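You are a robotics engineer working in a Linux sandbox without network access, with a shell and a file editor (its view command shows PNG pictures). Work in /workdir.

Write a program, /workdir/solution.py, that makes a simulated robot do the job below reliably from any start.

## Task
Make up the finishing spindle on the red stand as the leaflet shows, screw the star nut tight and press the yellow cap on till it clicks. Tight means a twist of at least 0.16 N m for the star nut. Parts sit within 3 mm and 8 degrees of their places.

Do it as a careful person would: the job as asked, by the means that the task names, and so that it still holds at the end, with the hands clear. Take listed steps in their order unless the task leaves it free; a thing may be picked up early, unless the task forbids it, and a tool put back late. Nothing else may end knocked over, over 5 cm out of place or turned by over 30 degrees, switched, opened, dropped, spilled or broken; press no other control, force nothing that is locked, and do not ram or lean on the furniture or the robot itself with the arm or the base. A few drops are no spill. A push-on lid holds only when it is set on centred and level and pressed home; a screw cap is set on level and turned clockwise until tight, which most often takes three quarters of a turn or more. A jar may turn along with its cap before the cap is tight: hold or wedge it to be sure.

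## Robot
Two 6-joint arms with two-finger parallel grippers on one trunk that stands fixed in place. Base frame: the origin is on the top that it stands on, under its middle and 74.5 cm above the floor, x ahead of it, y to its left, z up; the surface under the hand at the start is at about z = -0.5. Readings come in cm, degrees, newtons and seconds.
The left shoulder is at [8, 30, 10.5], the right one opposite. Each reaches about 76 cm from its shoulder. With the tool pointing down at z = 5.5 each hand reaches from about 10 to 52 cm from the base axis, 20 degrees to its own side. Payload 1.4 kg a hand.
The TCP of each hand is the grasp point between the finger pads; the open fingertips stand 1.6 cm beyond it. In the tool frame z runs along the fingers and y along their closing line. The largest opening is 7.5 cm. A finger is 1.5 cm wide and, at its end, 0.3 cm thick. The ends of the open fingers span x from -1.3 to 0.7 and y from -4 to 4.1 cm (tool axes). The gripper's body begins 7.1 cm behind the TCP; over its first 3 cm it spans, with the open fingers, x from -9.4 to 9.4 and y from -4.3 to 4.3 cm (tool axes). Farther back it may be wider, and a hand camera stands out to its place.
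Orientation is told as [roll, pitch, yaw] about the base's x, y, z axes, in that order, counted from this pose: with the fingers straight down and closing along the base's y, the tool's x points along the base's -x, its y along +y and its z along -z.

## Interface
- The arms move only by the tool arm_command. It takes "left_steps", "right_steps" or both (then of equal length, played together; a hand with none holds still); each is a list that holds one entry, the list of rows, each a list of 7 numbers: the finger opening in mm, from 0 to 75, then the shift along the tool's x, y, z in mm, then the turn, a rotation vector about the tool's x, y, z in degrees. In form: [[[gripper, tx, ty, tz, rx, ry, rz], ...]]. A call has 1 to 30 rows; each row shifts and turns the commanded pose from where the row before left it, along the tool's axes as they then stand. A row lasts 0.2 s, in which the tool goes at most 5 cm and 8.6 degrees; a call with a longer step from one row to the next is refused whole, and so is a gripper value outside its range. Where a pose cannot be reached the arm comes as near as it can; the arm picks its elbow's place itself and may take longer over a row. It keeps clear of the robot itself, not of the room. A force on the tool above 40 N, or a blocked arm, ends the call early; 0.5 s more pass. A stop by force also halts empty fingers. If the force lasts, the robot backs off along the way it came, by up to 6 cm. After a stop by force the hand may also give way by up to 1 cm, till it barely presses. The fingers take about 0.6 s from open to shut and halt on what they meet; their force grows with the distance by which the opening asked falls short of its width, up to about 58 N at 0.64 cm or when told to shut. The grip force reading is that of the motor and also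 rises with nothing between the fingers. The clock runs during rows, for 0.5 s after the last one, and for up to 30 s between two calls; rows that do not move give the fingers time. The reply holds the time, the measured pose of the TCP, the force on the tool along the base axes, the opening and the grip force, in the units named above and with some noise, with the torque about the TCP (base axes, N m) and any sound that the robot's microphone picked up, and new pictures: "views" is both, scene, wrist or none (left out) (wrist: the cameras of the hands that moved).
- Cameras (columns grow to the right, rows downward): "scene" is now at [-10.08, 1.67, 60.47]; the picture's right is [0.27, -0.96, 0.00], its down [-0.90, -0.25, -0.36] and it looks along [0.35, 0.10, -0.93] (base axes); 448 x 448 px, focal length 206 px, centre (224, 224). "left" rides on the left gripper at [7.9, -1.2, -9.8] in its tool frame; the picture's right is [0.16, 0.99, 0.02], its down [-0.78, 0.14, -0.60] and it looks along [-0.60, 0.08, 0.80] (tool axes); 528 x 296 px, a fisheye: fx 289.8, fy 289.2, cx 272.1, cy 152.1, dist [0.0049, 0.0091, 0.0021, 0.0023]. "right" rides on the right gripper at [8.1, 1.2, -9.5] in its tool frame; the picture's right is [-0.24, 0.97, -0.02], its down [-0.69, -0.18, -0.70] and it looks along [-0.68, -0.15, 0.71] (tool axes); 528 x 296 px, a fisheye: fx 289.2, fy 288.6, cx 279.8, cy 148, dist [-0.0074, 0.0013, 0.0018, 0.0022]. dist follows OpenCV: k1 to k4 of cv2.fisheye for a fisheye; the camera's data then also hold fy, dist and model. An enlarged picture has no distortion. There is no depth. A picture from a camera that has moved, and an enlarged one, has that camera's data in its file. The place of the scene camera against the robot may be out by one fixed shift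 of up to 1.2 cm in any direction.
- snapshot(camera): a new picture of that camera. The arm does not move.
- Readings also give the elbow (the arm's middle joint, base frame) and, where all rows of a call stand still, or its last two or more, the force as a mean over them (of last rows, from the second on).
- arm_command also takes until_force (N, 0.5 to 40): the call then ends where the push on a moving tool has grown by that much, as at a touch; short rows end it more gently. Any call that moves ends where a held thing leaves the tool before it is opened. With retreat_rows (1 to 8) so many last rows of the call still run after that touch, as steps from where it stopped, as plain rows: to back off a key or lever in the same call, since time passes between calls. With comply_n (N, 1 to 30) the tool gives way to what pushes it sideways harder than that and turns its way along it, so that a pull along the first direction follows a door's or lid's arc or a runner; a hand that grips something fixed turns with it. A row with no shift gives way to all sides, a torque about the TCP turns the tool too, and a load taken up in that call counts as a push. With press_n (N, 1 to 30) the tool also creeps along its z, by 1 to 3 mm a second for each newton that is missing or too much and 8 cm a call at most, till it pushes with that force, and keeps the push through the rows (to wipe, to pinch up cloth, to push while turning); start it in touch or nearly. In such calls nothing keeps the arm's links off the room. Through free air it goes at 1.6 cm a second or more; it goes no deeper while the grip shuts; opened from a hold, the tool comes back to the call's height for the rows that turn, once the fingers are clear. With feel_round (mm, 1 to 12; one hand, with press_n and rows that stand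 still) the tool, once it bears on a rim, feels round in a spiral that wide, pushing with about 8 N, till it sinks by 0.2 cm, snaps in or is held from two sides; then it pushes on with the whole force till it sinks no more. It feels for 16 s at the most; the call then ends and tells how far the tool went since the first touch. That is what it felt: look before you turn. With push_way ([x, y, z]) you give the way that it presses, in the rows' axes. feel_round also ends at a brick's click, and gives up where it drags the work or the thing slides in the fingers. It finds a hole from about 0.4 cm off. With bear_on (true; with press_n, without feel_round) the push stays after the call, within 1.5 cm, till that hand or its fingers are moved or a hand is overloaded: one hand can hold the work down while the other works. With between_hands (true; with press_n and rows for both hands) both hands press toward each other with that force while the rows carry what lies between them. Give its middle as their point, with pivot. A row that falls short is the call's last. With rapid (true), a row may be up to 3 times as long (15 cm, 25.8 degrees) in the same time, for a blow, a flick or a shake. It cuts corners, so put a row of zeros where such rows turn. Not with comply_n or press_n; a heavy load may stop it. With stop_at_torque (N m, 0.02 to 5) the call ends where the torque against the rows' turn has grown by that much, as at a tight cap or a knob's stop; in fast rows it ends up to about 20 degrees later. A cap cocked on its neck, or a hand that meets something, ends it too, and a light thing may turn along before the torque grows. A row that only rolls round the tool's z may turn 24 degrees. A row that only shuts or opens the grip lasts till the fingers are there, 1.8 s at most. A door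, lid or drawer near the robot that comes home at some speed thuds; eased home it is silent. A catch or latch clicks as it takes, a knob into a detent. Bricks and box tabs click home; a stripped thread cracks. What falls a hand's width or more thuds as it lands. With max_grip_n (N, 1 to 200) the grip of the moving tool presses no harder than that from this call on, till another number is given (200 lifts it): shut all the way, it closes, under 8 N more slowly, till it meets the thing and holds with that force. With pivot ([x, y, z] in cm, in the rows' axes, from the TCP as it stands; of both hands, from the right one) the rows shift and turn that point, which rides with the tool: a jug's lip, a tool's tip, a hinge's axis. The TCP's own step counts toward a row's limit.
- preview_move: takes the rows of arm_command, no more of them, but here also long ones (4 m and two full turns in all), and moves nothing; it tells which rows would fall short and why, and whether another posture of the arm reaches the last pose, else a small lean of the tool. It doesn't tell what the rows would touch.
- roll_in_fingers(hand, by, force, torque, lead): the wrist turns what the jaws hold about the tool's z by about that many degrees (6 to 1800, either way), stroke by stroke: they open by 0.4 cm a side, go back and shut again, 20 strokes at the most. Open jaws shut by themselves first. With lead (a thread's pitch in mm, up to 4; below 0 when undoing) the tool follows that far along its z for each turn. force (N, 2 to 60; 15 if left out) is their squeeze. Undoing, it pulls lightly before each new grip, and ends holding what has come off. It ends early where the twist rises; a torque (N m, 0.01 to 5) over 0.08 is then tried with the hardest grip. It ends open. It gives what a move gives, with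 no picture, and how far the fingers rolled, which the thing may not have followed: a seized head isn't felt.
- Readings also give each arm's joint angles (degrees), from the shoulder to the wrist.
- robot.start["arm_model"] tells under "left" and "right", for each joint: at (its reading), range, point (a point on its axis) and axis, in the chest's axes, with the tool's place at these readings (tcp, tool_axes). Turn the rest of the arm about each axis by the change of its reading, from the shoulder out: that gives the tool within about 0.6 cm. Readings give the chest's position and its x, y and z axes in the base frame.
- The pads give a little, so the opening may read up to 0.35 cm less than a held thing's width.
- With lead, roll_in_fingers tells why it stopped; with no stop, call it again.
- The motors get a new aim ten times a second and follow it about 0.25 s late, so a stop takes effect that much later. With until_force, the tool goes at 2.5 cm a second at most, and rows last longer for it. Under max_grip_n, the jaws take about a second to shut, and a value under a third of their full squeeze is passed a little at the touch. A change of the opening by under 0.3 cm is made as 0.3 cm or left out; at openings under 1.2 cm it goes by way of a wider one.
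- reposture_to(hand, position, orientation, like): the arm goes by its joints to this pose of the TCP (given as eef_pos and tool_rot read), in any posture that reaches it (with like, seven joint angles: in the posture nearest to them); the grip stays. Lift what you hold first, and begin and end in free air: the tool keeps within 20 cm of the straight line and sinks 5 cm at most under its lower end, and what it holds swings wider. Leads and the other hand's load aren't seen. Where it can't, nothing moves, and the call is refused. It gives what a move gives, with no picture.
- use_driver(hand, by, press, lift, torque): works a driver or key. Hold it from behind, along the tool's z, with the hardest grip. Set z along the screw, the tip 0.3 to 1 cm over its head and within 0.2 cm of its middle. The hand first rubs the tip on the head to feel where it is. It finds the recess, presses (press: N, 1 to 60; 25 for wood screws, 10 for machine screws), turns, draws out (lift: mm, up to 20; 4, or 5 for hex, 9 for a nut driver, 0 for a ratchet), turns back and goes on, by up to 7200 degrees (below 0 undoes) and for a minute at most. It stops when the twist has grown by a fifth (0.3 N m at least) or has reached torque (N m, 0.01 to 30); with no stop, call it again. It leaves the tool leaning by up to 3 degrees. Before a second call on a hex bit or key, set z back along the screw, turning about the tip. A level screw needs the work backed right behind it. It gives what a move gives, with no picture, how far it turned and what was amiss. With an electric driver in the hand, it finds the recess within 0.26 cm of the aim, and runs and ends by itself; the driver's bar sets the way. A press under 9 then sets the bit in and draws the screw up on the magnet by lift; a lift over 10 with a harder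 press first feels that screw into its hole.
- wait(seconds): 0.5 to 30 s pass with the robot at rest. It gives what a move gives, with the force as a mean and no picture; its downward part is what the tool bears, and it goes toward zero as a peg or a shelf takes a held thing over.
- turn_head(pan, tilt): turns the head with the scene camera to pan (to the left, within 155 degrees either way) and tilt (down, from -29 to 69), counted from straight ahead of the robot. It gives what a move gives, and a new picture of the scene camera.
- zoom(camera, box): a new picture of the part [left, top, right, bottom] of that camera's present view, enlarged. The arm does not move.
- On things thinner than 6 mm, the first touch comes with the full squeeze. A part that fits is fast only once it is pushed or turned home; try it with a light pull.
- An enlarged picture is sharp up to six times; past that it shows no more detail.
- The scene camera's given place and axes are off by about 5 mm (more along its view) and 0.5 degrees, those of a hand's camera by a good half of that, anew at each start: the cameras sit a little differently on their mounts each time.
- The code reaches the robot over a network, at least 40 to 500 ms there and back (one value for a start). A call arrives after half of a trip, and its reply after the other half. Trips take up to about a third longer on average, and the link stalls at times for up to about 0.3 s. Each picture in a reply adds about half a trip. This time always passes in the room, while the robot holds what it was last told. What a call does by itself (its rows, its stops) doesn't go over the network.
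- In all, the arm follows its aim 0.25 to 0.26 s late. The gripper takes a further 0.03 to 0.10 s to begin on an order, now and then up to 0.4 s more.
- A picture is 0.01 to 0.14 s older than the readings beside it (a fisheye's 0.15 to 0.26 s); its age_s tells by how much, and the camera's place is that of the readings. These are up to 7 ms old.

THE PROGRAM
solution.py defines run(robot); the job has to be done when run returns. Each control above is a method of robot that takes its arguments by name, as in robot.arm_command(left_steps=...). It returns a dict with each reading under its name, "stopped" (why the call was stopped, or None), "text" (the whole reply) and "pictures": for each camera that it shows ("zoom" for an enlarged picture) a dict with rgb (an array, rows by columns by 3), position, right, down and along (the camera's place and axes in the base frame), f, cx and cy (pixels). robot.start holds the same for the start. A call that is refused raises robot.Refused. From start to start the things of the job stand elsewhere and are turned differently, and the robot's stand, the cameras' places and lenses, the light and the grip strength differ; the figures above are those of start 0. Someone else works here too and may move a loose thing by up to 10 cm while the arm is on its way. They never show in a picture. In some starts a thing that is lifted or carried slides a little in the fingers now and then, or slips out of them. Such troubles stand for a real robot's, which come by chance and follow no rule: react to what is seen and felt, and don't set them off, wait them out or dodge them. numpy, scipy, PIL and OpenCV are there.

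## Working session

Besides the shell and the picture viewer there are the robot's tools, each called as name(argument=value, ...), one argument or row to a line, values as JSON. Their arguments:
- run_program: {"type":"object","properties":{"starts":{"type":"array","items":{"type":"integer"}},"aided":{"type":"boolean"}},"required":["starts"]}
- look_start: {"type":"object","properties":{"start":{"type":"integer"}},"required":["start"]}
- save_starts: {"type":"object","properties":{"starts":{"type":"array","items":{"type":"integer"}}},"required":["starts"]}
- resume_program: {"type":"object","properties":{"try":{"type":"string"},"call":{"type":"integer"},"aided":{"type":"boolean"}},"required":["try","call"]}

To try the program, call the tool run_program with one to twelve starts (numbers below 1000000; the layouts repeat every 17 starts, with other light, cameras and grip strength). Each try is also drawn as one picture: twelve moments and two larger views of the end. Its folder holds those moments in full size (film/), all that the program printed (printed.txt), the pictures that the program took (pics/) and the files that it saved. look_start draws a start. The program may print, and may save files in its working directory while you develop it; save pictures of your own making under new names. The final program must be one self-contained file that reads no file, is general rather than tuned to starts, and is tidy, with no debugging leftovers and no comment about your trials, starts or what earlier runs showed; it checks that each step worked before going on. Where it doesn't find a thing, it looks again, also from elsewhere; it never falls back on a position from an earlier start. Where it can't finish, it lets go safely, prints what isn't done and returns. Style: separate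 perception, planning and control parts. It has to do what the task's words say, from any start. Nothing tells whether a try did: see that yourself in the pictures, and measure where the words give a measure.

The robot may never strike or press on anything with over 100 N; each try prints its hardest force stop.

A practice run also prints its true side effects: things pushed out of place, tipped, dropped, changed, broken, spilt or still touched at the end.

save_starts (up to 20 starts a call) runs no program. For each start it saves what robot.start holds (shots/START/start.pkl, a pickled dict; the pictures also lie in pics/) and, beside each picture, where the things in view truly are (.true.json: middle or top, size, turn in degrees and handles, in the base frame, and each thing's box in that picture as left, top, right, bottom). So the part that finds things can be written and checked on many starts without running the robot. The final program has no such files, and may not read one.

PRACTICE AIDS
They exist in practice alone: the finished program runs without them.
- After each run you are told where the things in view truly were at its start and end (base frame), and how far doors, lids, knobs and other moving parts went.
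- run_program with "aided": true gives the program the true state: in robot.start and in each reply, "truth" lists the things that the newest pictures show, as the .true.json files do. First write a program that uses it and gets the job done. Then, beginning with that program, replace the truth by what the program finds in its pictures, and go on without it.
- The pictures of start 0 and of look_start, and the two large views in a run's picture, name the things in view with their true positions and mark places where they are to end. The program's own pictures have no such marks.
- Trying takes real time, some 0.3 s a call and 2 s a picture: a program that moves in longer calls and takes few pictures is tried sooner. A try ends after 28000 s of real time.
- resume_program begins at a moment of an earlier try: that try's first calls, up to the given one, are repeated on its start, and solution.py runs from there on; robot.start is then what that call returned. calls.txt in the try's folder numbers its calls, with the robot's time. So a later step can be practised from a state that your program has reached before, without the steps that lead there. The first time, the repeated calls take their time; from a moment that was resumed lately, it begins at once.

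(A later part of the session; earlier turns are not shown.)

```bash
cd /workdir && cat dev/f_survey.py dev/g_planning.py
```

```text
# ======================================================================================
# Perception: the bench from the head camera
# ======================================================================================

TABLE_HEIGHT = -0.5
ON_THE_TABLE = [1, 1, 0.05, 0.2, 0.2, 6, 0.005]


def colour_at(view, points):
    return np.median(Edges.sample(view.rgb, np.clip(view.project(points), 0, view.size - 1)), 0) + 4.0


def colour_gap(a, b):
    """How unlike two colours are; a difference in hue counts more than one in brightness."""
    ratio = np.log(np.add(a, 0.7) / np.add(b, 0.7))
    return float(np.hypot(ratio.mean(), 4 * ratio.std()))


def red_patches(view):
    """Places on the table, within the arms' reach, of red patches about as large as the stand's plate."""
    tone = cv2.blur(view.rgb.astype(np.float32), (3, 3)) + 5
    tone /= np.median(tone, (0, 1))
    labels, count = ndimage.label(tone[..., 0] > 1.6 * tone[..., 1:].max(2))
    patches = []
    for label in np.flatnonzero(np.bincount(labels.ravel())[1:] > 60) + 1:
        points = view.on_level(np.argwhere(labels == label)[:, ::-1], TABLE_HEIGHT + 1)
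        (x, y), sides, _ = cv2.minAreaRect(points[:, :2].astype(np.float32))
        if np.hypot(x, y) < 65 and 5 < min(sides) and max(sides) < 24:
            patches.append((np.abs(np.array(sides) - 12.5).sum(), x, y))
    return [np.array([x, y, TABLE_HEIGHT]) for _, x, y in sorted(patches)]


def sight_stand(view, place):
    guesses = [Sighting(STAND, Pose(place, turn(2, yaw)), scale) for yaw in range(0, 90, 6) for scale in (0.92, 0.98, 1.04)]
    freedom, edges = [1, 1, 0.15, 0.3, 0.3, 5, 0.04], [Edges(view)]
    found = search(view, guesses, 3, freedom, level=True)
    return best_of([refine(found.nudged([0, 0, 0, 0, 0, yaw, 0]), edges, freedom) for yaw in (0, 90)])


def leaflet_guesses(view, stand):
    """Bright boards with a dark title that lean back behind the stand and face it, best first."""
    around, away, skew, width = (a.ravel() for a in np.meshgrid(
        np.arange(-135, 136, 3), np.arange(14, 36, 1.5), np.arange(-45, 46, 5), np.arange(36, 49, 3)))
    origins = stand + away[:, None] * heading(around)
    axes = turn(2, around + skew - 90) @ turn(0, LEAFLET_SLOPE)
    grey = np.log(view.rgb.min(2).astype(np.float32) + 10)
    paper = cv2.GaussianBlur(cv2.morphologyEx(grey, cv2.MORPH_CLOSE, np.ones((5, 5))), (0, 0), 1)
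    ink = paper - cv2.GaussianBlur(grey, (0, 0), 1.5)

    def read(image, shares):
        pixels = view.project(origins[:, None] + width[:, None, None] * (on_leaflet(shares) @ axes.swapaxes(1, 2)))
        return np.where(view.shows(pixels), Edges.sample(image, pixels), np.nan)

    steps = np.linspace(0.08, 0.92, 6)
    border = np.array([place for share in steps for place in [(share, 0), (share, 1), (0, share), (1, share)]])
    inward = 0.022 * ((border == 0) * 1.0 - (border == 1))
    signs = np.hstack([read(paper, border + inward) - read(paper, border - inward),
                       read(ink, np.array([(0.65 * share, 0.05) for share in steps])) - 0.15])
    scores = np.nansum(np.clip(signs, -0.1, 0.25), 1)
    guesses = []
    for _ in range(24):
        i = scores.argmax()
        guesses.append(Sighting(LEAFLET, Pose(origins[i], axes[i]), width[i]))
        scores[np.linalg.norm(origins - origins[i], axis=1) < 2] = -np.inf
    return guesses


def sight_leaflet(view, guesses):
    freedom = [2, 2, 0.1, 0.7, 0.7, 5, 0.05]
    coarse, fine = [Edges(view.halved())], [Edges(view)]
    return best_of([refine(refine(guess, coarse, freedom, (8, 6, 4, 3, 2)), fine, freedom) for guess in guesses])


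def panel_colour(view, leaflet, step, boxes):
    """The colour, relative to the paper's, within boxes that are given as shares of a step's panel."""
    row, column = divmod(step - 1, 4)
    corner, size = [PANEL_COLUMNS[column], PANEL_ROWS[row]], [np.diff(PANEL_COLUMNS)[0], np.diff(PANEL_ROWS)[0]]

    def colour(areas):
        shares = np.array([(across, down) for left, top, right, bottom in areas
                           for across in np.linspace(left, right, 12) for down in np.linspace(top, bottom, 12)])
        return colour_at(view, leaflet.pose(on_leaflet(corner + shares * size) * leaflet.scale))

    return colour(boxes) / colour([(0.08, 0.45, 0.25, 0.7), (0.75, 0.45, 0.92, 0.7)])


def read_leaflet(view, leaflet):
    """The parts in the order shown. A spacer is told by its icon, a wheel by its face in the panel that follows."""

    def matched(printed, steps, boxes):
        seen = [panel_colour(view, leaflet, step, boxes) for step in steps]
        return min(itertools.permutations(printed), key=lambda kinds: sum(
            colour_gap(colour, printed[kind]) ** 2 for kind, colour in zip(kinds, seen)))

    wheels = matched({DRUM: (0.87, 0.88, 0.9), BRISTLE: (0.33, 0.33, 0.33), MOP: (0.9, 0.88, 0.82)},
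                     (4, 6, 8), [(0.24, 0.88, 0.31, 0.96), (0.69, 0.88, 0.76, 0.96)])
    spacers = matched({SHORT_SPACER: (0.6, 0.44, 0.23), LONG_SPACER: (0.17, 0.24, 0.46)},
                      (4, 6), [(0.87, 0.07, 0.95, 0.14)])
    return [FLANGE, wheels[0], spacers[0], wheels[1], spacers[1], wheels[2], FLANGE, NUT, CAP]


def likeness(view, kind, sighting, grey):
    """How well a sighting fits a kind of part: by its edges, and by the colour of its face against the mat's grey."""
    face = sighting.pose(lifted(polygon(kind.face[0], 24), kind.face[1]) * sighting.scale)
    return sighting.support - 0.6 * max(colour_gap(colour_at(view, face) / grey, kind.colour) - 0.3, 0)


def upright_guesses(kind, place, scale, step):
    return [Sighting(kind.shape, Pose(place, turn(2, yaw)), scale) for yaw in range(0, 60, step if kind.six_sided else 60)]


def spot_parts(view, kinds, table, scale, grey):
    """Whatever on the table looks like one of these kinds of part: (likeness, part)."""
    cells = np.array([(x, y, table) for x in range(-20, 81, 10) for y in range(-80, 81, 10)])
    cells = cells[view.shows(view.project(cells), -5 * view.pixels_per_cm(view.on_level(view.size / 2, table)))]
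    coarse, fine, spotted = Edges(view.halved()), Edges(view), []
    for kind in kinds:
        edges = coarse if kind in WHEELS else fine
        rough = [best_of([edges.slid(guess, 6, level=True) for guess in upright_guesses(kind, cell, scale, 15 if kind is NUT else 60)])
                 for cell in cells]
        for found in sorted(rough, key=lambda found: -found.support)[:6]:
            found = refine(found, [fine], ON_THE_TABLE, (3, 2, 1.5))
            spotted.append((likeness(view, kind, found, grey), Part(kind, found.pose)))
    return spotted


def sight_loose(view, kind, place, scale, reach):
    return search(view, upright_guesses(kind, place, scale, 10), reach, ON_THE_TABLE, level=True)


def distinct(spotted):
    """Of spotted parts that would overlap, the likeliest."""
    kept = []
    for score, part in sorted(spotted, key=lambda entry: -entry[0]):
        if not any(part.overlaps(other) for _, other in kept):
            kept.append((score, part))
    return kept


# ======================================================================================
# Planning
# ======================================================================================

OPEN = 7.5
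FINGERTIP = np.array([0.55, 0.0, 1.58])
HOVER = 2.0
THREADED = -6.0


@dataclass
class Grasp:
    """The tool's pose in a frame at the part's underside: z along the bore, x the way the fingers lean.

    Twist is the bearing, in that frame, of a corner of the part's hexagon.
    """

    kind: Kind
    scale: float
    tool: Pose
    twist: float = 0.0

    @classmethod
    def leaning(cls, kind, scale, tilt, twist=0.0):
        R = hand_axes(0, tilt)
        return cls(kind, scale, Pose(np.array(kind.fingertip) * scale - R @ FINGERTIP, R), twist)

    @classmethod
    def seen(cls, kind, sighting, tool):
        z = sighting.pose.axis
        x = unit(np.cross(tool.R[:, 1], z))
        frame = Pose(sighting.pose.p, np.column_stack([x, np.cross(z, x), z])).inverse()
        return cls(kind, sighting.scale, frame @ tool, (frame @ sighting.pose).yaw * (kind is NUT))

    @property
    def tilt(self):
        return float(np.degrees(np.arctan2(self.tool.axis[0], -self.tool.axis[2])))

    @property
    def width(self):
        return 2 * self.kind.grip_radius * self.scale

    @property
    def opening(self):
        return min(self.width + 1.8, OPEN)

    def at(self, place, azimuth, pivot=0.0):
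        """The tool's pose with the part upright at a place, the hand leant over by pivot about the pads."""
        pads = (self.kind.fingertip[2] + self.kind.height) / 2 * self.scale * UP
        return Pose(place, turn(2, azimuth)) @ self.tool.turned([0, -pivot, 0], pads)

    def part(self, tool):
        return Sighting(self.kind.shape, tool @ self.tool.inverse() @ Pose(np.zeros(3), turn(2, self.twist)), self.scale)

    def balls(self):
        radius, height = self.kind.radius * self.scale, self.kind.height * self.scale
        size = min(1.1, height / 2)
        rim = self.tool.inverse()(lifted(polygon(radius - size, 14), size))
        return np.column_stack([rim, np.full(len(rim), size)])


def hand_balls(opening, fingertips=True):
    """Balls (x, y, z, radius) that stand for the hand, in the tool frame."""
    half = opening / 2
    side = [(x, half + y, z, r) for x, y, z, r in [(0, 0.7, -2.5, 0.7), (-2.5, 0.5, -1.2, 0.5), (-0.5, 1.1, -4.7, 1.1),
                                                   (-4.5, 1.1, -3.8, 1.1), (-8, 1.1, -5.5, 1.1)]]
    side += [(0, half + 0.2, 0.9, 0.7)] * fingertips + [(-4.4, 6.3 - half, -6.5, 0.8)]
    side += [(x, y, -7.1, 1.3) for x in (-8.3, -6.4, -4.5, -2.6, -0.7) for y in (0.8, 3.1)]
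    middle = [(-8.2, 0, -9.4, 1.5), (-4.4, 0, -11, 2.9), (-4.4, 0, -14, 2.9), (1, 0, -11.8, 0.8), (3, 0, -11.6, 1.0),
              (5.5, 0, -11.3, 1.2), (8.8, 1.3, -10.8, 1.9), (8.8, -1.3, -10.8, 1.9)]
    return np.array(side + [(x, -y, z, r) for x, y, z, r in side] + middle)


def arm_balls(hand, q, in_hand):
    """Centres and radii of the balls of one arm at many joint angles: first its links, then what is in_hand."""
    shoulder, elbow, knuckle, wrist, tcp, R = ARMS[hand].chain(q)
    links = [shoulder + share * (elbow - shoulder) for share in (0, 0.2, 0.4, 0.6, 0.8)]
    links += [elbow + share * (knuckle - elbow) for share in (0, 0.25, 0.5, 0.75, 1)] + [wrist]
    radii = [5.0, 4.0, 3.8, 3.8, 4.0, 5.5, 7.0, 6.0, 4.5, 4.5, 4.0]
    centres = np.concatenate([np.stack(links, -2), tcp[..., None, :] + in_hand[:, :3] @ R.swapaxes(-1, -2)], -2)
    return centres, np.concatenate([radii, in_hand[:, 3]])


def rod_distance(points, a, b):
    share = np.clip(((points - a) * (b - a)).sum(-1) / ((b - a) ** 2).sum(-1), 0, 1)
    return np.linalg.norm(points - a - share[..., None] * (b - a), axis=-1)


def box_distance(points, low, high):
    beyond = np.maximum(np.asarray(low) - points, points - high)
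    return np.linalg.norm(np.maximum(beyond, 0), axis=-1) + np.minimum(beyond.max(-1), 0)


def post_distance(points, top, radius):
    out, over = np.linalg.norm(points[..., :2] - top[:2], axis=-1) - radius, points[..., 2] - top[2]
    return np.hypot(np.maximum(out, 0), np.maximum(over, 0)) + np.minimum(np.maximum(out, over), 0)


class Planner:
    """Plans for one arm, among the known things and beside the other arm at its joint angles."""

    MAST = np.array([[0.0, 0.0, 0.0], [-18.0, 0.0, 61.0]])

    def __init__(self, world, hand, other_joints=None, target=None):
        self.world, self.hand, self.kin, self.target = world, hand, ARMS[hand], target
        self.other = None
        if other_joints is not None:
            self.other = ARMS[HANDS[hand == "left"]].chain(other_joints)

    def room(self, q, in_hand):
        """The clearance of the arm at each of many joint angles."""
        world, scale = self.world, self.world.scale
        centres, radii = arm_balls(self.hand, q, in_hand)
        own = rod_distance(centres[..., 11:, :], centres[..., :1, :], centres[..., 5:6, :]) - 4.5 - radii[11:]
        centres, radii = centres[..., 3:, :], radii[3:]
        gaps = [centres[..., 2] - world.table, rod_distance(centres, *self.MAST) - 2.8,
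                post_distance(centres, 3 * UP, 5.5),
                post_distance(centres, world.tip, 0.5), post_distance(centres, world.tip - 3.5 * UP, 1.0),
                box_distance(world.stand.inverse()(centres), [-7.5, -7.5, 0], [7.5, 7.5, 1.9]),
                post_distance(centres, world.seat, max([4.0] + [kind.radius for kind in world.stack]))]
        for kin in ARMS.values():
            gaps += [post_distance(centres, kin.base + 12 * UP, 4.2),
                     box_distance(centres - kin.base, [-4, -10.3, 0], [4, 10.3, 2.5])]
        for part in world.loose:
            if part is not self.target:
                gaps.append(post_distance(centres, part.pose.p + part.kind.height * scale * UP, part.kind.radius + 0.3))
        if world.leaflet:
            size = world.leaflet.scale * LEAFLET_SIZE
            gaps.append(box_distance(world.leaflet.pose.inverse()(centres), [-size[0] / 2, 0, -1], size * [0.5, 1, 1]) - 1)
        if self.other:
            shoulder, elbow, _, wrist, tcp, R = self.other
            gaps += [rod_distance(centres, a, b) - radius for a, b, radius in
                     [(shoulder, elbow, 5), (elbow, wrist, 8), (wrist, tcp, 9), (wrist, tcp + R @ [9, 0, -11], 4)]]
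        return np.nan_to_num(np.minimum((np.min(gaps, 0) - radii).min(-1), own.min(-1)), nan=-9.0)

    def strain(self, poses, in_hand):
        """How awkward each tool pose is: zero if roomy and well within reach, infinite if impossible."""
        q = self.kin.along(poses)
        room, margin = self.room(q, in_hand), self.kin.margin(q)
        cost = 2 * np.maximum(2.5 - room, 0) ** 2 + (np.maximum(18 - margin, 0) / 4) ** 2
        cost += (np.maximum(55 - q[:, 2], 0) / 12) ** 2 + (q[:, 4] / 30) ** 2 + (q[:, 5] / 70) ** 2
        return np.where((room > 0.4) & (margin > 3), cost, np.inf)

    def azimuths(self, place, step=10):
        return bearing(place - self.kin.base) + np.arange(-120, 121, step)

    def station(self, swing, radius=26.0, height=31.0, tilt=46.0):
        return Pose(self.kin.base + radius * heading(swing) + height * UP, hand_axes(swing, tilt))

    def route(self, start, goal, in_hand):
        """Joint angles to pass through on the way from start to goal, or None."""
        ends = [self.kin.pose(start), self.kin.pose(goal)]
        vias = [end.shifted(shift) for end in ends for shift in (5 * UP, 12 * UP, -6 * end.axis)]
        vias += [self.station(swing, *where) for swing in (start[0], goal[0])
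                 for where in [(), (16, 30, 42), (38, 32, 52), (26, 14, 20), (38, 14, 25)]]
        nodes = self.kin.along(vias)
        nodes = np.vstack([start, goal, nodes[self.kin.margin(nodes) > 5]])
        limits = np.minimum(self.room(nodes, in_hand) - 0.3, 0.7)
        limits[2:] = 0.7
        costs = np.zeros((len(nodes),) * 2)
        for i, j in itertools.combinations(range(len(nodes)), 2):
            length = np.linalg.norm((nodes[j] - nodes[i]) * [1, 1, 1, 0.5, 0.5, 0.3]) + 5
            room = self.room(np.linspace(nodes[i], nodes[j], int(length / 2) + 1), in_hand)
            if room.min() > min(limits[i], limits[j]):
                costs[i, j] = length + 4 * (np.maximum(3 - room, 0) ** 2).sum()
            if (i, j) == (0, 1) and room.min() > min(2.5, room[0] - 0.1, room[-1] - 0.1) and costs[i, j] < length + 60:
                return [goal]
        before = shortest_path(costs, directed=False, indices=1, return_predecessors=True)[1]
        way, node = [], 0
        while before[node] >= 0:
            node = before[node]
            way.append(nodes[node])
        return way or None

    def lowering(self, grasp, azimuth):
        """How to take a part down the shaft: (cost, pivot, height above its seat at which it is let go).

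        The hand's plate stops at the spindle's tip, so for a low seat the hand first leans over about its pads.
        """
        world, balls = self.world, hand_balls(grasp.opening, fingertips=False)
        gaps = np.arange(0.5, 8.1, 0.75)
        threaded = max(world.tip[2] + THREADED - world.seat[2], 0.5)
        upper = [grasp.at(world.tip + HOVER * UP, azimuth), grasp.at(world.seat + threaded * UP, azimuth)]
        entry, best = self.strain(upper, balls).max(), (np.inf, 0.0, 0.0)
        for pivot in [0.0] + [tilt - grasp.tilt for tilt in (50, 56, 62, 66) if grasp.tilt < tilt and threaded > 3]:
            if entry < np.inf:
                poses = [grasp.at(world.seat + gap * UP, azimuth, pivot) for gap in [*gaps[gaps < threaded], threaded]]
                costs = np.maximum.accumulate(self.strain(poses, balls)[::-1])[::-1][:len(gaps)]
                costs = entry + costs / 2 + pivot / 15 + 0.5 * gaps[:len(costs)] ** 2
                best = min(best, (costs.min(), pivot, min(gaps[costs.argmin()], threaded)))
        return best

    def mounting_costs(self, grasp, azimuths):
        if grasp.kind in (NUT, CAP):
            balls = hand_balls(grasp.opening, fingertips=False)
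            places = (self.world.tip + HOVER * UP, self.world.seat + UP)
            return np.max([self.strain([grasp.at(place, a) for a in azimuths], balls) for place in places], 0)
        return np.array([self.lowering(grasp, azimuth)[0] for azimuth in azimuths])

    def mounting(self, grasp):
        """The cost and the hand's azimuth for putting a held part on the spindle."""
        azimuths = self.azimuths(self.world.tip, 15)[3:-3]
        if grasp.kind in WHEELS:
            middle = azimuths.mean()
            azimuths = middle + wrap(self.world.stand.yaw - grasp.twist - middle, 60) + np.array([-60, 0, 60])
        costs = self.mounting_costs(grasp, azimuths)
        return costs.min(), azimuths[costs.argmin()]

    def table_costs(self, grasp, place, azimuths):
        balls = hand_balls(grasp.opening, fingertips=False)
        return np.max([self.strain([grasp.at(place + z * UP, a) for a in azimuths], balls) for z in (0, 3, 7)], 0)

    def picks(self, part, onward):
        """Ways to take a part off the table, best first: (cost, grasp, azimuth). Onward prices what follows."""
        azimuths, options = self.azimuths(part.pose.p), []
        if part.kind.six_sided:
            azimuths = azimuths[::6] + wrap(part.pose.yaw - azimuths[0], 60)
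        for tilt in range(10, 58, 4):
            grasp = Grasp.leaning(part.kind, self.world.scale, tilt)
            costs = self.table_costs(grasp, part.pose.p, azimuths) + ((tilt - part.kind.tilt) / 8) ** 2
            if costs.min() < np.inf:
                costs += onward(grasp)[0]
            options += [(costs[i], grasp, azimuths[i]) for i in costs.argsort()[:5] if costs[i] < np.inf]
        return sorted(options, key=lambda option: option[0])

    def viewpoint(self, poses, lens, points, in_hand, grasp=None):
        """Of some tool poses, the one from which the hand's camera sees the points best, or None."""
        costs = self.strain(poses, in_hand) + np.arange(len(poses)) / len(poses)
        for i, pose in enumerate(poses):
            view = lens.seen_from(pose @ lens.pose)
            pixels = view.project(points)
            border = np.minimum(pixels, view.size - pixels).min(1)
            costs[i] += (np.maximum(30 - border, 0) ** 2).mean() / 30
            if grasp:
                held = grasp.part(pose).pose.inverse()
                costs[i] += 60 * np.mean(~grasp.kind.shape.visible(held(points), held(view.pose.p)))
        return poses[costs.argmin()] if costs.min() < np.inf else None
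```

```bash
cd /workdir && cat dev/h_control.py dev/i_job.py dev/z_dev.py dev/x2.py dev/x3.py dev/x4.py
```

```text
# ======================================================================================
# Control
# ======================================================================================


class Trouble(Exception):
    """A step did not work."""


class Link:
    """The robot, with its newest readings and what it has heard."""

    def __init__(self, robot):
        self.robot, self.readings, self.sounds = robot, robot.start, []

    def call(self, control, **arguments):
        try:
            reply = getattr(self.robot, control)(**arguments)
        except self.robot.Refused as refusal:
            raise Trouble(f"{control} was refused: {refusal}") from refusal
        if "left_eef_pos" in reply:
            self.readings = reply
            self.sounds += [line for line in reply["text"].splitlines() if line.startswith("heard")]
        return reply

    def zoom(self, camera, view, pixel, half):
        half = int(np.clip(half, 37, view.size.min() / 2 - 1))
        u, v = np.clip(pixel, half, view.size - 1 - half).astype(int).tolist()
        return View(self.call("zoom", camera=camera, box=[u - half, v - half, u + half, v + half])["pictures"]["zoom"])


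class Arm:
    """One arm. Friction makes each joint stop short of its order, so orders lead by the lag last seen that way."""

    FRICTION = np.array([0.5, 1.0, 1.1, 1.3, 0.9, 0.7])
    BACKLASH = np.array([0.16, 0.04, 0.03, 0.1, 0.18, 0.1])
    STIFFNESS = np.radians([80, 80, 80, 10, 10, 10])
    NOTICED = np.array([0.06, 0.06, 0.06, 0.15, 0.15, 0.4])

    def __init__(self, link, hand, calibration):
        self.link, self.hand, self.kin, self.calibration = link, hand, ARMS[hand], calibration
        self.goal = self.order = self.motors()
        self.side = np.zeros(6)
        self.lags = np.array([-self.FRICTION, self.FRICTION])
        self.opening, self.grasp = OPEN, None
        view = View(link.robot.start["pictures"][hand])
        self.mount = self.kin.pose(self.order).inverse() @ view.pose
        fingers = sight_fingers(view.seen_from(self.mount), self.reading("grip_width"))
        self.lens = view.seen_from(self.mount.shifted(-fingers.pose.p))

    def reading(self, name):
        return self.link.readings[f"{self.hand}_{name}"]

    def motors(self):
        R = Rotation.from_euler("xyz", self.reading("tool_rot"), degrees=True).as_matrix() @ TOOL_DOWN
        return self.kin.joints(np.array(self.reading("eef_pos")), R)

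    def true(self, q):
        return q + self.calibration.joint_error(self.hand, q)

    def slack(self):
        return self.BACKLASH * self.side

    @property
    def joints(self):
        return self.true(self.motors() - self.slack())

    @property
    def pose(self):
        return self.kin.pose(self.joints)

    @property
    def aim(self):
        return self.kin.pose(self.true(self.goal))

    @property
    def miss(self):
        return self.pose.p - self.aim.p

    def balls(self):
        balls = hand_balls(self.reading("grip_width"))
        return np.vstack([balls, self.grasp.balls()]) if self.grasp else balls

    def lead(self):
        return self.slack() + self.lags[0] + (self.lags[1] - self.lags[0]) * (self.side + 1) / 2

    def rows(self, orders, length=4.8, angle=8.3):
        rows, last = [], self.kin.pose(self.order)
        for order in orders:
            for pose in last.steps_to(self.kin.pose(order), length, angle):
                step, last = last.inverse() @ pose, pose
                rows.append([10.0 * float(self.opening), *(10 * step.p).tolist(), *to_rotvec(step.R).tolist()])
        return rows

    def send(self, orders, **options):
        orders = np.clip(orders, self.kin.low, self.kin.high)
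        rows, self.order = self.rows(orders), orders[-1]
        for first in range(0, len(rows), 30):
            reply = self.link.call("arm_command", **{f"{self.hand}_steps": [rows[first:first + 30]]}, **options)
            if reply["stopped"]:
                self.rest()
                raise Trouble(f"the {self.hand} arm was stopped: {reply['stopped']}")

    def rest(self):
        """Order the arm to just where it is."""
        self.order = np.clip(self.motors(), self.kin.low, self.kin.high)
        pose = self.kin.pose(self.order)
        self.link.call("reposture_to", hand=self.hand, position=pose.p.tolist(), like=list(self.reading("joint angles")),
                       orientation=Rotation.from_matrix(pose.R @ TOOL_DOWN).as_euler("xyz", degrees=True).tolist())
        self.goal, self.side = self.motors(), np.zeros(6)

    def can_follow(self, path):
        """Whether the robot's own checks let the arm pass through these true joint angles."""
        rows = self.rows(path - self.calibration.joint_error(self.hand, np.array(path)), 1e3, 1e3)
        return "short" not in self.link.call("preview_move", **{f"{self.hand}_steps": [rows]})["text"]

    def follow(self, path, free=True, extra=0.0):
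        """Pass through true joint angles, a row for each. A move that ends in free air renews the lags."""
        if not np.isfinite(path).all():
            raise Trouble(f"a pose is beyond the {self.hand} arm's reach")
        orders = []
        for q in path - self.calibration.joint_error(self.hand, path):
            self.side, self.goal = np.clip(self.side + 12 * (q - self.goal), -1, 1), q
            orders.append(q + self.lead() + extra)
        self.send(orders + orders[-1:] * 2)
        if free:
            self.renew_lags()

    def renew_lags(self):
        lag = np.clip(self.order - self.motors(), -3.5 * self.FRICTION, 3.5 * self.FRICTION)
        self.lags = np.where([self.side == -1, self.side == 1], lag, self.lags)

    def move(self, target, speed=1.5, **options):
        self.follow(self.kin.along(self.aim.steps_to(target, speed, 3 * speed)), **options)

    def swing(self, way):
        path = [self.true(self.goal)]
        for q in way:
            count = int(np.abs((q - path[-1]) / [4, 3, 4, 5, 5, 6]).max()) + 2
            path += list(np.linspace(path[-1], q, count)[1:])
        self.follow(np.array(path))
        if np.linalg.norm(self.miss) > 3.5:
            raise Trouble(f"the {self.hand} arm did not get where it was sent")

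    def settle(self, tolerance=0.07):
        for _ in range(5):
            error = self.goal + self.slack() - self.motors()
            if np.linalg.norm(self.miss) < tolerance and np.abs(error).max() < 0.6:
                return
            self.side = np.where(np.abs(error) > self.NOTICED, np.sign(error), self.side)
            self.send([self.goal + self.lead()] * 2)
            self.renew_lags()

    def grip(self, opening, force=200):
        self.opening = opening
        self.send([self.order], max_grip_n=force)
        return self.reading("grip_width")

    def look(self, point, size):
        """An enlarged picture, about size across, of the surroundings of a point."""
        view = self.lens.seen_from(self.pose @ self.lens.pose)
        half = view.f[0] * np.arctan2(size / 2, np.linalg.norm(point - view.pose.p))
        return self.link.zoom(self.hand, view, view.project(point), half).seen_from(view.pose)

    def learn(self, sighting, landmark, spread):
        """Calibrate by a sighting just made; it is returned as it lies after that."""
        seen, eye, world = self.pose.inverse() @ sighting.pose, self.lens.pose.p, self.calibration.world
        self.calibration.learn(self.hand, self.motors() - self.slack(), eye, seen, landmark, spread)
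        seen = Pose(eye + (seen.p - eye) * world.scale / sighting.scale, seen.R)
        return replace(sighting, pose=self.pose @ seen, scale=world.scale)


# ======================================================================================
# The job
# ======================================================================================


class Fitter:
    """What one arm can do on the bench."""

    def __init__(self, arm, other, world):
        self.arm, self.other, self.world = arm, other, world
        self.knows_spindle = False

    def planner(self, target=None):
        return Planner(self.world, self.arm.hand, self.other.joints, target)

    def travel(self, pose):
        arm = self.arm
        arm.rest()
        way = pose and self.planner().route(arm.joints, arm.kin.joints(pose.p, pose.R), arm.balls())
        if not way:
            raise Trouble(f"the {arm.hand} arm has no free way")
        arm.swing(way)

    def park(self):
        self.travel(self.planner().station(10 * np.sign(self.arm.kin.base[1]), 17, 30, 44))

    def go_and_face(self, poses, points):
        self.travel(self.planner().viewpoint(poses, self.arm.lens, points, self.arm.balls(), self.arm.grasp))

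    def spindle_points(self):
        return self.world.tip + np.vstack([lifted(polygon(1.5, 6), z) for z in (0.5, -2, -4.5)])

    def see_spindle(self, doubt):
        """Where the spindle's tip is for this hand as it now stands."""
        arm, world = self.arm, self.world
        guess = Sighting(spindle_shape(world.stack), Pose(world.tip, world.stand.R), world.scale)
        spins = range(0, 60, 6) if NUT in world.stack else (0,)
        found = sight_close(arm.look(world.tip - 2.5 * UP, 7.5 + 2 * doubt), guess, doubt, spins)
        if found.support < 0.35:
            raise Trouble("the hand's camera does not make out the spindle")
        return arm.learn(found, world.tip, Calibration.ON_SHAFT if len(world.stack) < 6 else Calibration.ON_STACK).pose

    def study_spindle(self):
        """Sight the spindle from several sides, which shows how far the arm's joints are out."""
        world = self.world
        radial = bearing(world.tip - self.arm.kin.base)
        for i, (swerve, tilt, back, aside) in enumerate([(0, 36, 5, 0), (25, 44, 1, 0), (0, 34, 1, 6), (0, 34, 1, -6), (-25, 44, 1, 0)]):
            self.go_and_face([Pose(world.tip + turn(2, radial + swerve * share) @ [-back - more, aside, 3.5 + 2 * (i == 0)],
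                                   hand_axes(radial + swerve * share, tilt + lean))
                              for share in (1, 0.5) for more in (0, 4) for lean in (0, -6, 8)], self.spindle_points())
            self.see_spindle(3.0 if i == 0 else 1.2)
        self.knows_spindle = True

    def see_part(self, part, doubt):
        arm, kind = self.arm, part.kind
        view = arm.look(part.pose.p + kind.height / 2 * UP, 2 * (kind.radius + doubt) + 0.5)
        spins = (-10, 0, 10) if kind.six_sided and doubt > 1 else (0,)
        return sight_close(view, Sighting(kind.shape, part.pose, self.world.scale), doubt, spins)

    def see_held(self):
        """Renew the grasp by where the part now sits in the fingers."""
        arm, kind = self.arm, self.arm.grasp.kind
        if arm.reading("grip_width") < 0.7 * arm.grasp.width:
            raise Trouble(f"the {kind.name} is not in the fingers")
        guess = arm.grasp.part(arm.pose)
        found = sight_held(arm.look(guess.point(kind.height / 2), 2 * kind.radius + 2.5), replace(guess, scale=self.world.scale))
        if found.support < 0.35:
            raise Trouble(f"the {kind.name} does not sit in the fingers as it should")
        arm.grasp = Grasp.seen(kind, found, arm.pose)
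        return arm.grasp

    def pick(self, part, grasp, azimuth):
        arm, kind, world = self.arm, part.kind, self.world
        arm.opening = grasp.opening
        self.go_and_face([grasp.at(part.pose.p + 6.5 * UP - back * heading(azimuth), azimuth, pivot)
                          for pivot in (0, -8, -16) for back in (0, 2.5, 5)],
                         part.pose.p + lifted(polygon(kind.grip_radius + 2, 8), kind.height - 0.8))
        seen = part
        for doubt, height in ((3.0, 2.0), (0.8, 0.7)):
            found = self.see_part(seen, doubt)
            if found.support < 0.4:
                raise Trouble(f"the {kind.name} is not where it was seen")
            found = arm.learn(found, part.pose.p, Calibration.ON_TABLE)
            seen = Part(kind, Pose(found.pose.p, turn(2, found.pose.yaw)))
            if kind.six_sided:
                azimuth += wrap(seen.pose.yaw - azimuth, 60)
            arm.move(grasp.at(seen.pose.p + height * UP, azimuth))
        arm.settle(0.12)
        arm.move(grasp.at(seen.pose.p, azimuth), 0.5, free=False)
        arm.grip(0, kind.force)
        arm.grasp = grasp
        world.loose.remove(part)
        arm.move(grasp.at(seen.pose.p + 3 * UP, azimuth), 1.0)
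        self.see_held()

    def hover(self):
        """Bring the held part upright over the spindle's tip; returns the tip and the hand's azimuth."""
        arm, world = self.arm, self.world
        grasp = arm.grasp
        cost, azimuth = self.planner().mounting(grasp)
        if cost == np.inf:
            raise Trouble(f"the {grasp.kind.name} cannot be put on as it is held")
        if grasp.kind in WHEELS:
            poses = [grasp.at(world.tip + 2.5 * UP + turn(2, azimuth) @ [-back, aside, 0], azimuth, pivot)
                     for back in (1, 4) for pivot in (0, -7) for aside in (7, -7, 8.5, -8.5, 10, -10, 12, -12)]
        else:
            poses = [grasp.at(world.tip + HOVER * UP, azimuth)]
        self.go_and_face(poses, self.spindle_points())
        tip = self.see_spindle(1.0).p
        arm.move(grasp.at(tip + HOVER * UP, azimuth))
        if grasp.kind not in WHEELS:
            tip = self.see_spindle(0.5).p
        grasp = self.see_held()
        if grasp.kind in WHEELS:
            azimuth += wrap(world.stand.yaw - grasp.twist - azimuth, 60)
        arm.move(grasp.at(tip + 0.7 * UP, azimuth), 0.7)
        arm.settle()
        return tip, azimuth

    def lower(self, tip, azimuth, depth, pivot=0.0):
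        """Lower the held part until its underside is at depth from the tip; returns by how much it fell short."""
        self.arm.move(self.arm.grasp.at(tip + depth * UP, azimuth, pivot), 0.7, free=False)
        return self.arm.miss[2]

    def stack(self):
        """Thread the held part onto the shaft and take it down to its seat."""
        arm, world = self.arm, self.world
        tip, azimuth = self.hover()
        grasp, seat = arm.grasp, world.seat[2] - world.tip[2]
        _, pivot, gap = self.planner().lowering(grasp, azimuth)
        self.lower(tip, azimuth, -1.0)
        if grasp.kind in WHEELS:
            for swerve in (0, 3, -3, 6, -6, 10, -10):
                if self.lower(tip, azimuth + swerve, -5.6) < 0.9:
                    azimuth += swerve
                    break
            else:
                raise Trouble("hung")
        self.lower(tip, azimuth, max(THREADED, seat + gap))
        if seat + gap < THREADED:
            self.lower(tip, azimuth, THREADED, pivot)
            self.lower(tip, azimuth, seat + gap, pivot)
        arm.grip(grasp.opening)
        arm.grasp = None
        world.stack.append(grasp.kind)
        arm.move(grasp.at(tip + max(THREADED, seat + gap) * UP, azimuth, pivot))
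        arm.move(grasp.at(tip + HOVER * UP, azimuth, pivot / 2))


# ---- dev hooks
import pickle, time, os, traceback
np.set_printoptions(precision=2,suppress=True,linewidth=200)
DEV={'n':0,'calls':0,'rec':[],'link':None}
def log(*a):
    with open('log.txt','a') as f: print(*[round(x,2) if isinstance(x,float) else x for x in a],file=f)
def hook(owner,name):
    def deco(fn):
        d=globals() if owner is None else None;orig=d[name] if d else getattr(owner,name)
        def w(*a,**k): return fn(orig,*a,**k)
        d.__setitem__(name,w) if d else setattr(owner,name,w)
    return deco
@hook(Link,'call')
def _(o,s,c,**k):
    DEV['link']=s;r=o(s,c,**k);DEV['calls']+=1
    x=[x for x in r['text'].split('\n') if not x.startswith(('left_','right_','clock','chest','head','left joints','right joints'))]
    if x and c not in('zoom','snapshot','turn_head'): log('    <',DEV['calls'],c,*x)
    return r
def show(a,tag):
    log('  %s %s #%d t%.0f'%(a.hand[0],tag,DEV['calls'],a.link.readings['clock']),a.pose.p,'miss',a.miss,'g',a.reading('grip_width'),'lag',a.order-a.motors(),''.join('-0+'[int(x)+1] for x in a.side),*(('F',a.reading('contact_force'),'M',a.reading('moment')) if DEV.get('F') else ()))
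for _n in ('move','swing','settle','grip'):
    @hook(Arm,_n)
    def _(o,s,*a,_n=_n,**k):
        r=o(s,*a,**k);show(s,_n);return r
@hook(None,'search')
def _(o,view,guesses,*a,**k):
    s=o(view,guesses,*a,**k);DEV['n']+=1;g=guesses[len(guesses)//2];im=view.rgb.copy()
    for u,v in Edges(view).trace(s)[1]: cv2.circle(im,(int(u+.5),int(v+.5)),1,(0,255,0),-1)
    cv2.imwrite('s%03d.jpg'%DEV['n'],im[...,::-1])
    log('    sight',DEV['n'],'#%d'%DEV['calls'],'off',s.pose.p-g.pose.p,'lean',np.degrees(s.pose.axis[:2]),'yaw %.1f (%.1f) sup %.2f'%(s.pose.yaw,wrap(s.pose.yaw-g.pose.yaw),s.support))
    DEV['rec'].append(dict(n=DEV['n'],call=DEV['calls'],cam=(view.pose.p,view.pose.R),guess=(g.pose.p,g.pose.R),found=(s.pose.p,s.pose.R),scale=s.scale,sup=s.support,by=[f.name for f in traceback.extract_stack()][-6:]))
    return s
@hook(Calibration,'learn')
def _(o,s,*a): o(s,*a);log('    cal',s.values[:4],'%.3f'%s.values[4],s.values[5:].reshape(2,-1)[HANDS.index(a[0])])
@hook(Fitter,'see_held')
def _(o,s):
    g=o(s);log('    held tilt %.1f twist %.1f'%(g.tilt,wrap(g.twist,60)),'tip',g.tool(FINGERTIP),'roll %.1f'%np.degrees(g.tool.R[2,1]));return g
def tr(name,near=None):
    r=DEV['link'].call('snapshot',camera='scene');ts=[t for t in r.get('truth',[]) if name in t['name']]
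    if not ts:
        for h in HANDS: ts+=[t for t in DEV['link'].call('snapshot',camera=h).get('truth',[]) if name in t['name']]
    t=max(ts,key=lambda t:t['centre'][2]) if ts else None
    log('      T',*([t['centre'],t['yaw'],t['tilt'],t['foot_top_z']] if t else []));return t
def _table():
    t={id(v):k for k,v in globals().items() if isinstance(v,(type,Kind,Shape))};t[id(DEV['link'])]='@link';return t
def dump(obj,name):
    t=_table()
    class P(pickle.Pickler):
        def persistent_id(s,o): return t.get(id(o))
    P(open(name,'wb')).dump(obj)
def undump(name,link):
    class U(pickle.Unpickler):
        def persistent_load(s,k): return link if k=='@link' else globals()[k]
    return U(open(name,'rb')).load()
def checkpoint(obj): dump(obj,'ck%d.pkl'%DEV['calls']);log('CHECKPOINT',DEV['calls']);pickle.dump(DEV['rec'],open('sights.pkl','wb'))
def run(robot):
    link=Link(robot);DEV['link']=link;T=robot.start['truth'];K=[FLANGE,DRUM,SHORT_SPACER,BRISTLE,LONG_SPACER,MOP,FLANGE,NUT,CAP]
    w=World(Pose(np.array([24.58,-11.57,-.8]),turn(2,6)),.99,Sighting(None,Pose(np.array([47.2,-4.6,-.8]),turn(2,-91)@turn(0,60)),38.8))
    w.loose=[Part(k,Pose(np.array(t['centre'][:2]+[-.8]),turn(2,t['yaw']+30*(k in WHEELS)))) for t in T for k in set(K) if k.name in t['name']]
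    if len(w.loose)<9: w.loose.append(Part(BRISTLE,Pose(np.array([43.6,-54.9,-.8]),turn(2,86))))
    cal=Calibration(w,np.array([-10,0,60.5]));A=[Arm(link,h,cal) for h in HANDS];F=[Fitter(A[0],A[1],w),Fitter(A[1],A[0],w)]
    try:
        for f in F:f.park()
        for k in K[:7]:
            log('=====',k.name);checkpoint(F);t0=time.time()
            o=[(c,g,az,p,f) for p in w.loose if p.kind is k for f in F for c,g,az in f.planner(p).picks(p,f.planner(p).mounting)[:1]]
            log([(round(c,1),round(g.tilt),round(az),f.arm.hand) for c,g,az,p,f in o],time.time()-t0)
            c,g,az,p,f=min(o,key=lambda x:x[0]);pl=f.planner(p);log(pl.mounting(g),pl.lowering(g,pl.mounting(g)[1]))
            log(f.arm.can_follow(f.arm.kin.along([g.at(p.pose.p+z*UP,az) for z in (20,5,0)])))
            if not f.knows_spindle:f.study_spindle()
            f.pick(p,g,az);f.stack();f.park();tr(k.name)
    except Exception: log(traceback.format_exc())
    checkpoint(F)
def run(robot):
    link=Link(robot);DEV['link']=link;DEV['calls']=307
    F=undump('/workdir/runs/018_start6/ck307.pkl',link);w=F[0].world;f=F[0];a=f.arm;k=NUT
    try:
        for n in ('flange','mop'): tr(n)
        a.grasp=None;a.grip(6);a.move(a.aim.shifted(8*UP));f.park()
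        t=tr('nut');p=Part(NUT,Pose(np.array(t['centre'][:2]+[w.table]),turn(2,t['yaw'])));w.loose.append(p)
        c,g,az=f.planner(p).picks(p,f.planner(p).mounting)[0]
        f.pick(p,g,az)
        tip,az=f.hover();tr('nut');checkpoint((F,tip,az));g=a.grasp;DEV['F']=True
        azs=np.arange(-120,121,10);log(tip,az,[(d,round(c,1)) for d,c in zip(azs.tolist(),f.planner().mounting_costs(g,az+azs).tolist())])
        for d in (.3,0,-.3,-.6,-1,-1.5):
            f.lower(tip,az,d);tr('nut')
        checkpoint((F,tip,az))
        for d in (-20,-40,-60):
            f.lower(tip,az+d,-1.5);tr('nut')
        checkpoint((F,tip,az))
    except Exception: log(traceback.format_exc())
def run(robot):
    link=Link(robot);DEV['link']=link
    w=World(Pose(np.array([24.58,-11.57,-.8]),turn(2,6)),.99,Sighting(None,Pose(np.array([47.2,-4.6,-.8]),turn(2,-91)@turn(0,60)),38.8))
    cal=Calibration(w,np.array([-10,0,60.5]));A=[Arm(link,h,cal) for h in HANDS];F=[Fitter(A[0],A[1],w),Fitter(A[1],A[0],w)]
    a=A[0];F[1].park();F[0].travel(Pose(np.array([24,-11,28.]),hand_axes(-66,36)))
    R=[]
    def go(o,n=2,tag=''):
        a.send(list(o) if np.ndim(o)>1 else [o]*n);R.append((tag,link.readings['clock'],a.order.copy(),a.motors(),np.array(a.reading('joint angles')),a.reading('contact_force'),a.reading('moment')))
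    q0=a.motors();sg=np.array([1,1,-1,1,1,1])
    for d in list(np.arange(0,2.6,.12))+list(np.arange(0,-2.6,-.12)): go(q0+sg*d,tag='ramp')
    for i in range(3): link.call('wait',seconds=3);go(a.order,tag='wait')
    for d in np.arange(-2.6,-3.4,-.12): go(q0+sg*d,tag='ramp')
    for i in range(6): go(q0+sg*2.5*(-1)**i,tag='step')
    for i in range(4): go(list(np.linspace(a.order,q0+sg*2.5*(-1)**i,12))+[q0+sg*2.5*(-1)**i]*2,tag='slow')
    for per in (1,2):
      for off in (0,.2,.4,.2,0):
        amp=np.linspace(1.9,0.6,28//per)
        go([q0+sg*off+sg*Arm.FRICTION*m*(-1)**i for i,m in enumerate(amp) for _ in range(per)]+[q0+sg*off]*2,tag='dith%d'%per)
    pickle.dump((q0,R),open('ramp.pkl','wb'))
    for t,c,o,m,j,f,mo in R: log(t,'%.1f'%c,sg*(o-q0),sg*(m-q0),'lag',sg*(o-m))
```

```bash
cd /workdir && cat dev/d_util.py dev/d_s1.py dev/d_s3.py dev/d_p1.py; ls runs | tail -30
```

```text
import pickle,glob,cv2,numpy as np
from PIL import Image
def sets(): return sorted(glob.glob('/workdir/runs/008*')+glob.glob('/workdir/runs/009*'),key=lambda d:int(d.split('start')[1]))
def load(d): return pickle.load(open(d+'/rec.pkl','rb'))
def sheet(ims,out,cols=4,size=None,labels=None):
    if size: ims=[cv2.resize(i,(size,int(size*i.shape[0]/i.shape[1])),interpolation=cv2.INTER_AREA if i.shape[1]>size else cv2.INTER_CUBIC) for i in ims]
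    w=max(i.shape[1] for i in ims);h=max(i.shape[0] for i in ims)
    m=np.zeros((h*((len(ims)+cols-1)//cols),w*cols,3),np.uint8)
    for k,i in enumerate(ims):
        i=np.ascontiguousarray(i if i.ndim==3 else np.dstack([i]*3)).copy()
        if labels: cv2.putText(i,str(labels[k]),(2,12),0,.45,(0,255,0),1)
        m[(k//cols)*h:(k//cols)*h+i.shape[0],(k%cols)*w:(k%cols)*w+i.shape[1]]=i
    Image.fromarray(m).save('/workdir/pics/'+out)
def draw(e,s,im=None,k=1,col=(0,255,0)):
    im=cv2.resize(e.view.rgb,None,fx=k,fy=k,interpolation=cv2.INTER_CUBIC) if im is None else im
    for u,v in e.trace(s)[1]: cv2.circle(im,(int(round((u+.5)*k-.5)),int(round((v+.5)*k-.5))),1 if k>1 else 0,col,-1)
    return im
def crop(e,s,size=300,pad=1.25,extra=()):
    px=e.trace(s)[1]
    if len(px)==0: return cv2.resize(e.view.rgb,(size,size))
    c=(px.min(0)+px.max(0))/2;h=max((px.max(0)-px.min(0)).max()/2*pad,8);k=size/(2*h)
    M=np.array([[k,0,size/2-k*c[0]],[0,k,size/2-k*c[1]]])
    im=cv2.warpAffine(e.view.rgb,M,(size,size),flags=cv2.INTER_CUBIC)
    im=(255*(im/255.)**0.7).astype(np.uint8)
    for t,col in [(x,(255,0,255)) for x in extra]+[(s,(0,255,0))]:
        for u,v in e.trace(t)[1]@M[:,:2].T+M[:,2]:
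            if 0<=u<size-1 and 0<=v<size-1: im[int(v):int(v)+2,int(u):int(u)+2]=col
    return im
def lib(*names):
    import sys,types
    m=types.ModuleType('sol');sys.modules['sol']=m
    exec(compile(''.join(open('/workdir/dev/'+n).read() for n in names),'sol','exec'),m.__dict__)
    return {k:v for k,v in m.__dict__.items() if not k.startswith('__')}
from d_util import *
import time
globals().update(lib('a_geometry.py','b_fitting.py','c_shapes.py','e_world.py','f_sight.py','f_survey.py'))
np.set_printoptions(precision=2,suppress=True,linewidth=200)
ims=[];L=[];out={}
for d in sets():
    D=load(d);r=D['rec'];V=lambda t,i=0:View([x for x in r if x['tag']==t][i]['pic'])
    t0=time.time();P=red_patches(V('start'));s=sight_stand(V('stand'),P[0]);t1=time.time()
    alt=refine(s.nudged([0,0,0,0,0,90,0]),[Edges(V('stand'))],[1,1,.15,.3,.3,5,.04])
    T=[t for t in D['truth'] if t['name']=='spindle leaflet'][0];z=T['foot_top_z'][0]
    sc=np.mean([t['size'][0]/{'calico mop':11.2,'bristle wheel':12,'scouring drum':10}[t['name']] for t in D['truth'] if t['name'] in('calico mop','bristle wheel','scouring drum')])
    G=leaflet_guesses(V('start'),s.pose.p);t2=time.time();l0=sight_leaflet(V('leaf0'),G);l=sight_leaflet(V('leaf1'),[l0]);t3=time.time()
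    c=l.pose(on_leaflet(np.array([.5,.5]))*l.scale);rel=l.pose.p-s.pose.p
    print(d.split('start')[1],len(P),s.pose.p,'dz %.2f ds %.3f yaw %.1f sup %.2f/%.2f'%(s.pose.p[2]-z,s.scale-sc,wrap(s.pose.yaw,180),s.support,alt.support),'| L',c-T['centre'],'dyaw %.1f w %.1f slope %.1f sup %.2f %.2f away %.0f skew %.0f'%(wrap(l.pose.yaw-T['yaw']),l.scale,angle_between(l.pose.axis,UP),l0.support,l.support,np.linalg.norm(rel),wrap(l.pose.yaw+90-bearing(rel))),'t %.1f %.1f %.1f'%(t1-t0,t2-t1,t3-t2))
    ims.append(np.hstack([np.clip(icon_colours(V('leaf1'),l,k)*235,0,255).astype(np.uint8) for k in range(2,11)]));L.append(d.split('start')[1]);out[d]=(s.pose.p,s.pose.R,s.scale,l.pose.p,l.pose.R,l.scale)
pickle.dump(out,open('s1.pkl','wb'))
sheet(ims,'m.png',2,800,L)
from d_util import *
import time
from multiprocessing import Pool
cv2.setNumThreads(1)
globals().update(lib('a_geometry.py','b_fitting.py','c_shapes.py','e_world.py','f_sight.py','f_survey.py'))
np.set_printoptions(precision=1,suppress=True,linewidth=200,floatmode='fixed')
S=pickle.load(open('s1.pkl','rb'));KS=[FLANGE,SHORT_SPACER,LONG_SPACER,DRUM,BRISTLE,MOP,NUT,CAP]
def one(d):
    D=load(d);r=D['rec'];V=lambda t,i=0:View([x for x in r if x['tag']==t][i]['pic']);s=S[d];t0=time.time()
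    order=''.join(k.name.split()[0][:2] for k in read_leaflet(V('leaf1'),Sighting(LEAFLET,Pose(s[3],s[4]),s[5]))[1:6])
    grey=colour_at(V('head',-1),s[0]+lifted(polygon(12,60),0));sp=[];views={}
    for x in r:
        if x['tag']=='tile1':
            v=View(x['pic']);n=spot_parts(v,KS,s[0][2],s[2],grey);sp+=n;views.update({id(p):v for _,p in n})
    out=[];bad=[];T=[t for t in D['truth'] if any(k.name in t['name'] for k in KS)];ims=[]
    for sc,p in distinct(sp):
        m=[t for t in T if p.kind.name in t['name'] and np.linalg.norm(p.pose.p[:2]-t['centre'][:2])<5]
        if m:T.remove(m[0]);out.append('%s%.0f'%(p.kind.name[:2],100*sc))
        elif sc>.3:
            bad.append('%s%.0f%s'%(p.kind.name[:2],100*sc,p.pose.p[:2].round().astype(int)))
            if sc>.42: ims.append((crop(Edges(views[id(p)]),Sighting(p.kind.shape,p.pose,s[2]),150,2),d.split('start')[1]+bad[-1][:4]))
    return ' '.join([d.split('start')[1],order,*out,'MISS',*[t['name']+str(t['centre'][:2]) for t in T],'| FALSE',str(len(bad)),*bad[:4],'t%.0f'%(time.time()-t0)]),ims
R=Pool(2).map(one,sets())
for t,_ in R:print(t)
I=[i for _,x in R for i in x][:48];sheet([i for i,_ in I],'m.png',8,None,[l for _,l in I])
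from d_util import *
import time
globals().update(lib('a_geometry.py','b_fitting.py','c_shapes.py','e_world.py','f_sight.py','f_survey.py','g_planning.py'))
np.set_printoptions(precision=1,suppress=True,linewidth=200,floatmode='fixed')
S=pickle.load(open('s1.pkl','rb'));K=[FLANGE,DRUM,SHORT_SPACER,BRISTLE,LONG_SPACER,MOP,FLANGE,NUT,CAP]
def world(d):
    D=load(d);s=S[d];w=World(Pose(s[0],s[1]),s[2],Sighting(LEAFLET,Pose(s[3],s[4]),s[5]))
    w.loose=[Part(k,Pose(np.array(t['centre'][:2]+[s[0][2]]),turn(2,t['yaw']+30*(k in WHEELS)))) for t in D['truth'] for k in set(K) if k.name in t['name']]
    return w
if __name__=='__main__':
  for d in sets()[:16]:
    w=world(d);out=[]
    for k in K:
        o=[(c,g,az,p,h) for p in w.loose if p.kind is k for h in HANDS[:1 if d.endswith('start0') else 2] for pl in [Planner(w,h,None,p)] for c,g,az in pl.picks(p,pl.mounting)[:1]]
        if o:
            c,g,az,p,h=min(o,key=lambda x:x[0]);w.loose.remove(p);pl=Planner(w,h);m=pl.mounting(g)
            out.append('%s:%s%.0f/t%.0f'%(k.name[:2],h[0].upper(),c,g.tilt)+('/g%.1f'%pl.lowering(g,m[1])[2] if k not in(NUT,CAP) and pl.lowering(g,m[1])[2]>1.3 else ''))
        else: out.append(k.name[:2]+(':NONE' if any(p.kind is k for p in w.loose) else ':?'))
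        if k is NUT:
            for h in HANDS:
              for t in (20,32,44):
                pl=Planner(w,h);az=pl.azimuths(w.tip,5);c=pl.mounting_costs(Grasp.leaning(NUT,w.scale,t),az);out.append('%d'%(5*(c<15).sum()))
        w.stack.append(k)
    print(d.split('start')[1],*out)
008_start12
008_start2
008_start3
008_start4
008_start5
008_start6
008_start7
008_start8
008_start9
009_start1002
009_start1003
009_start123456
009_start13
009_start14
009_start15
009_start16
009_start5006
010_start6
011_start15
011_start32
011_start49
012_start6
013_start6
014_start6
015_start6
016_start6
017_start6
018_start6
019_start6
020_start6
```

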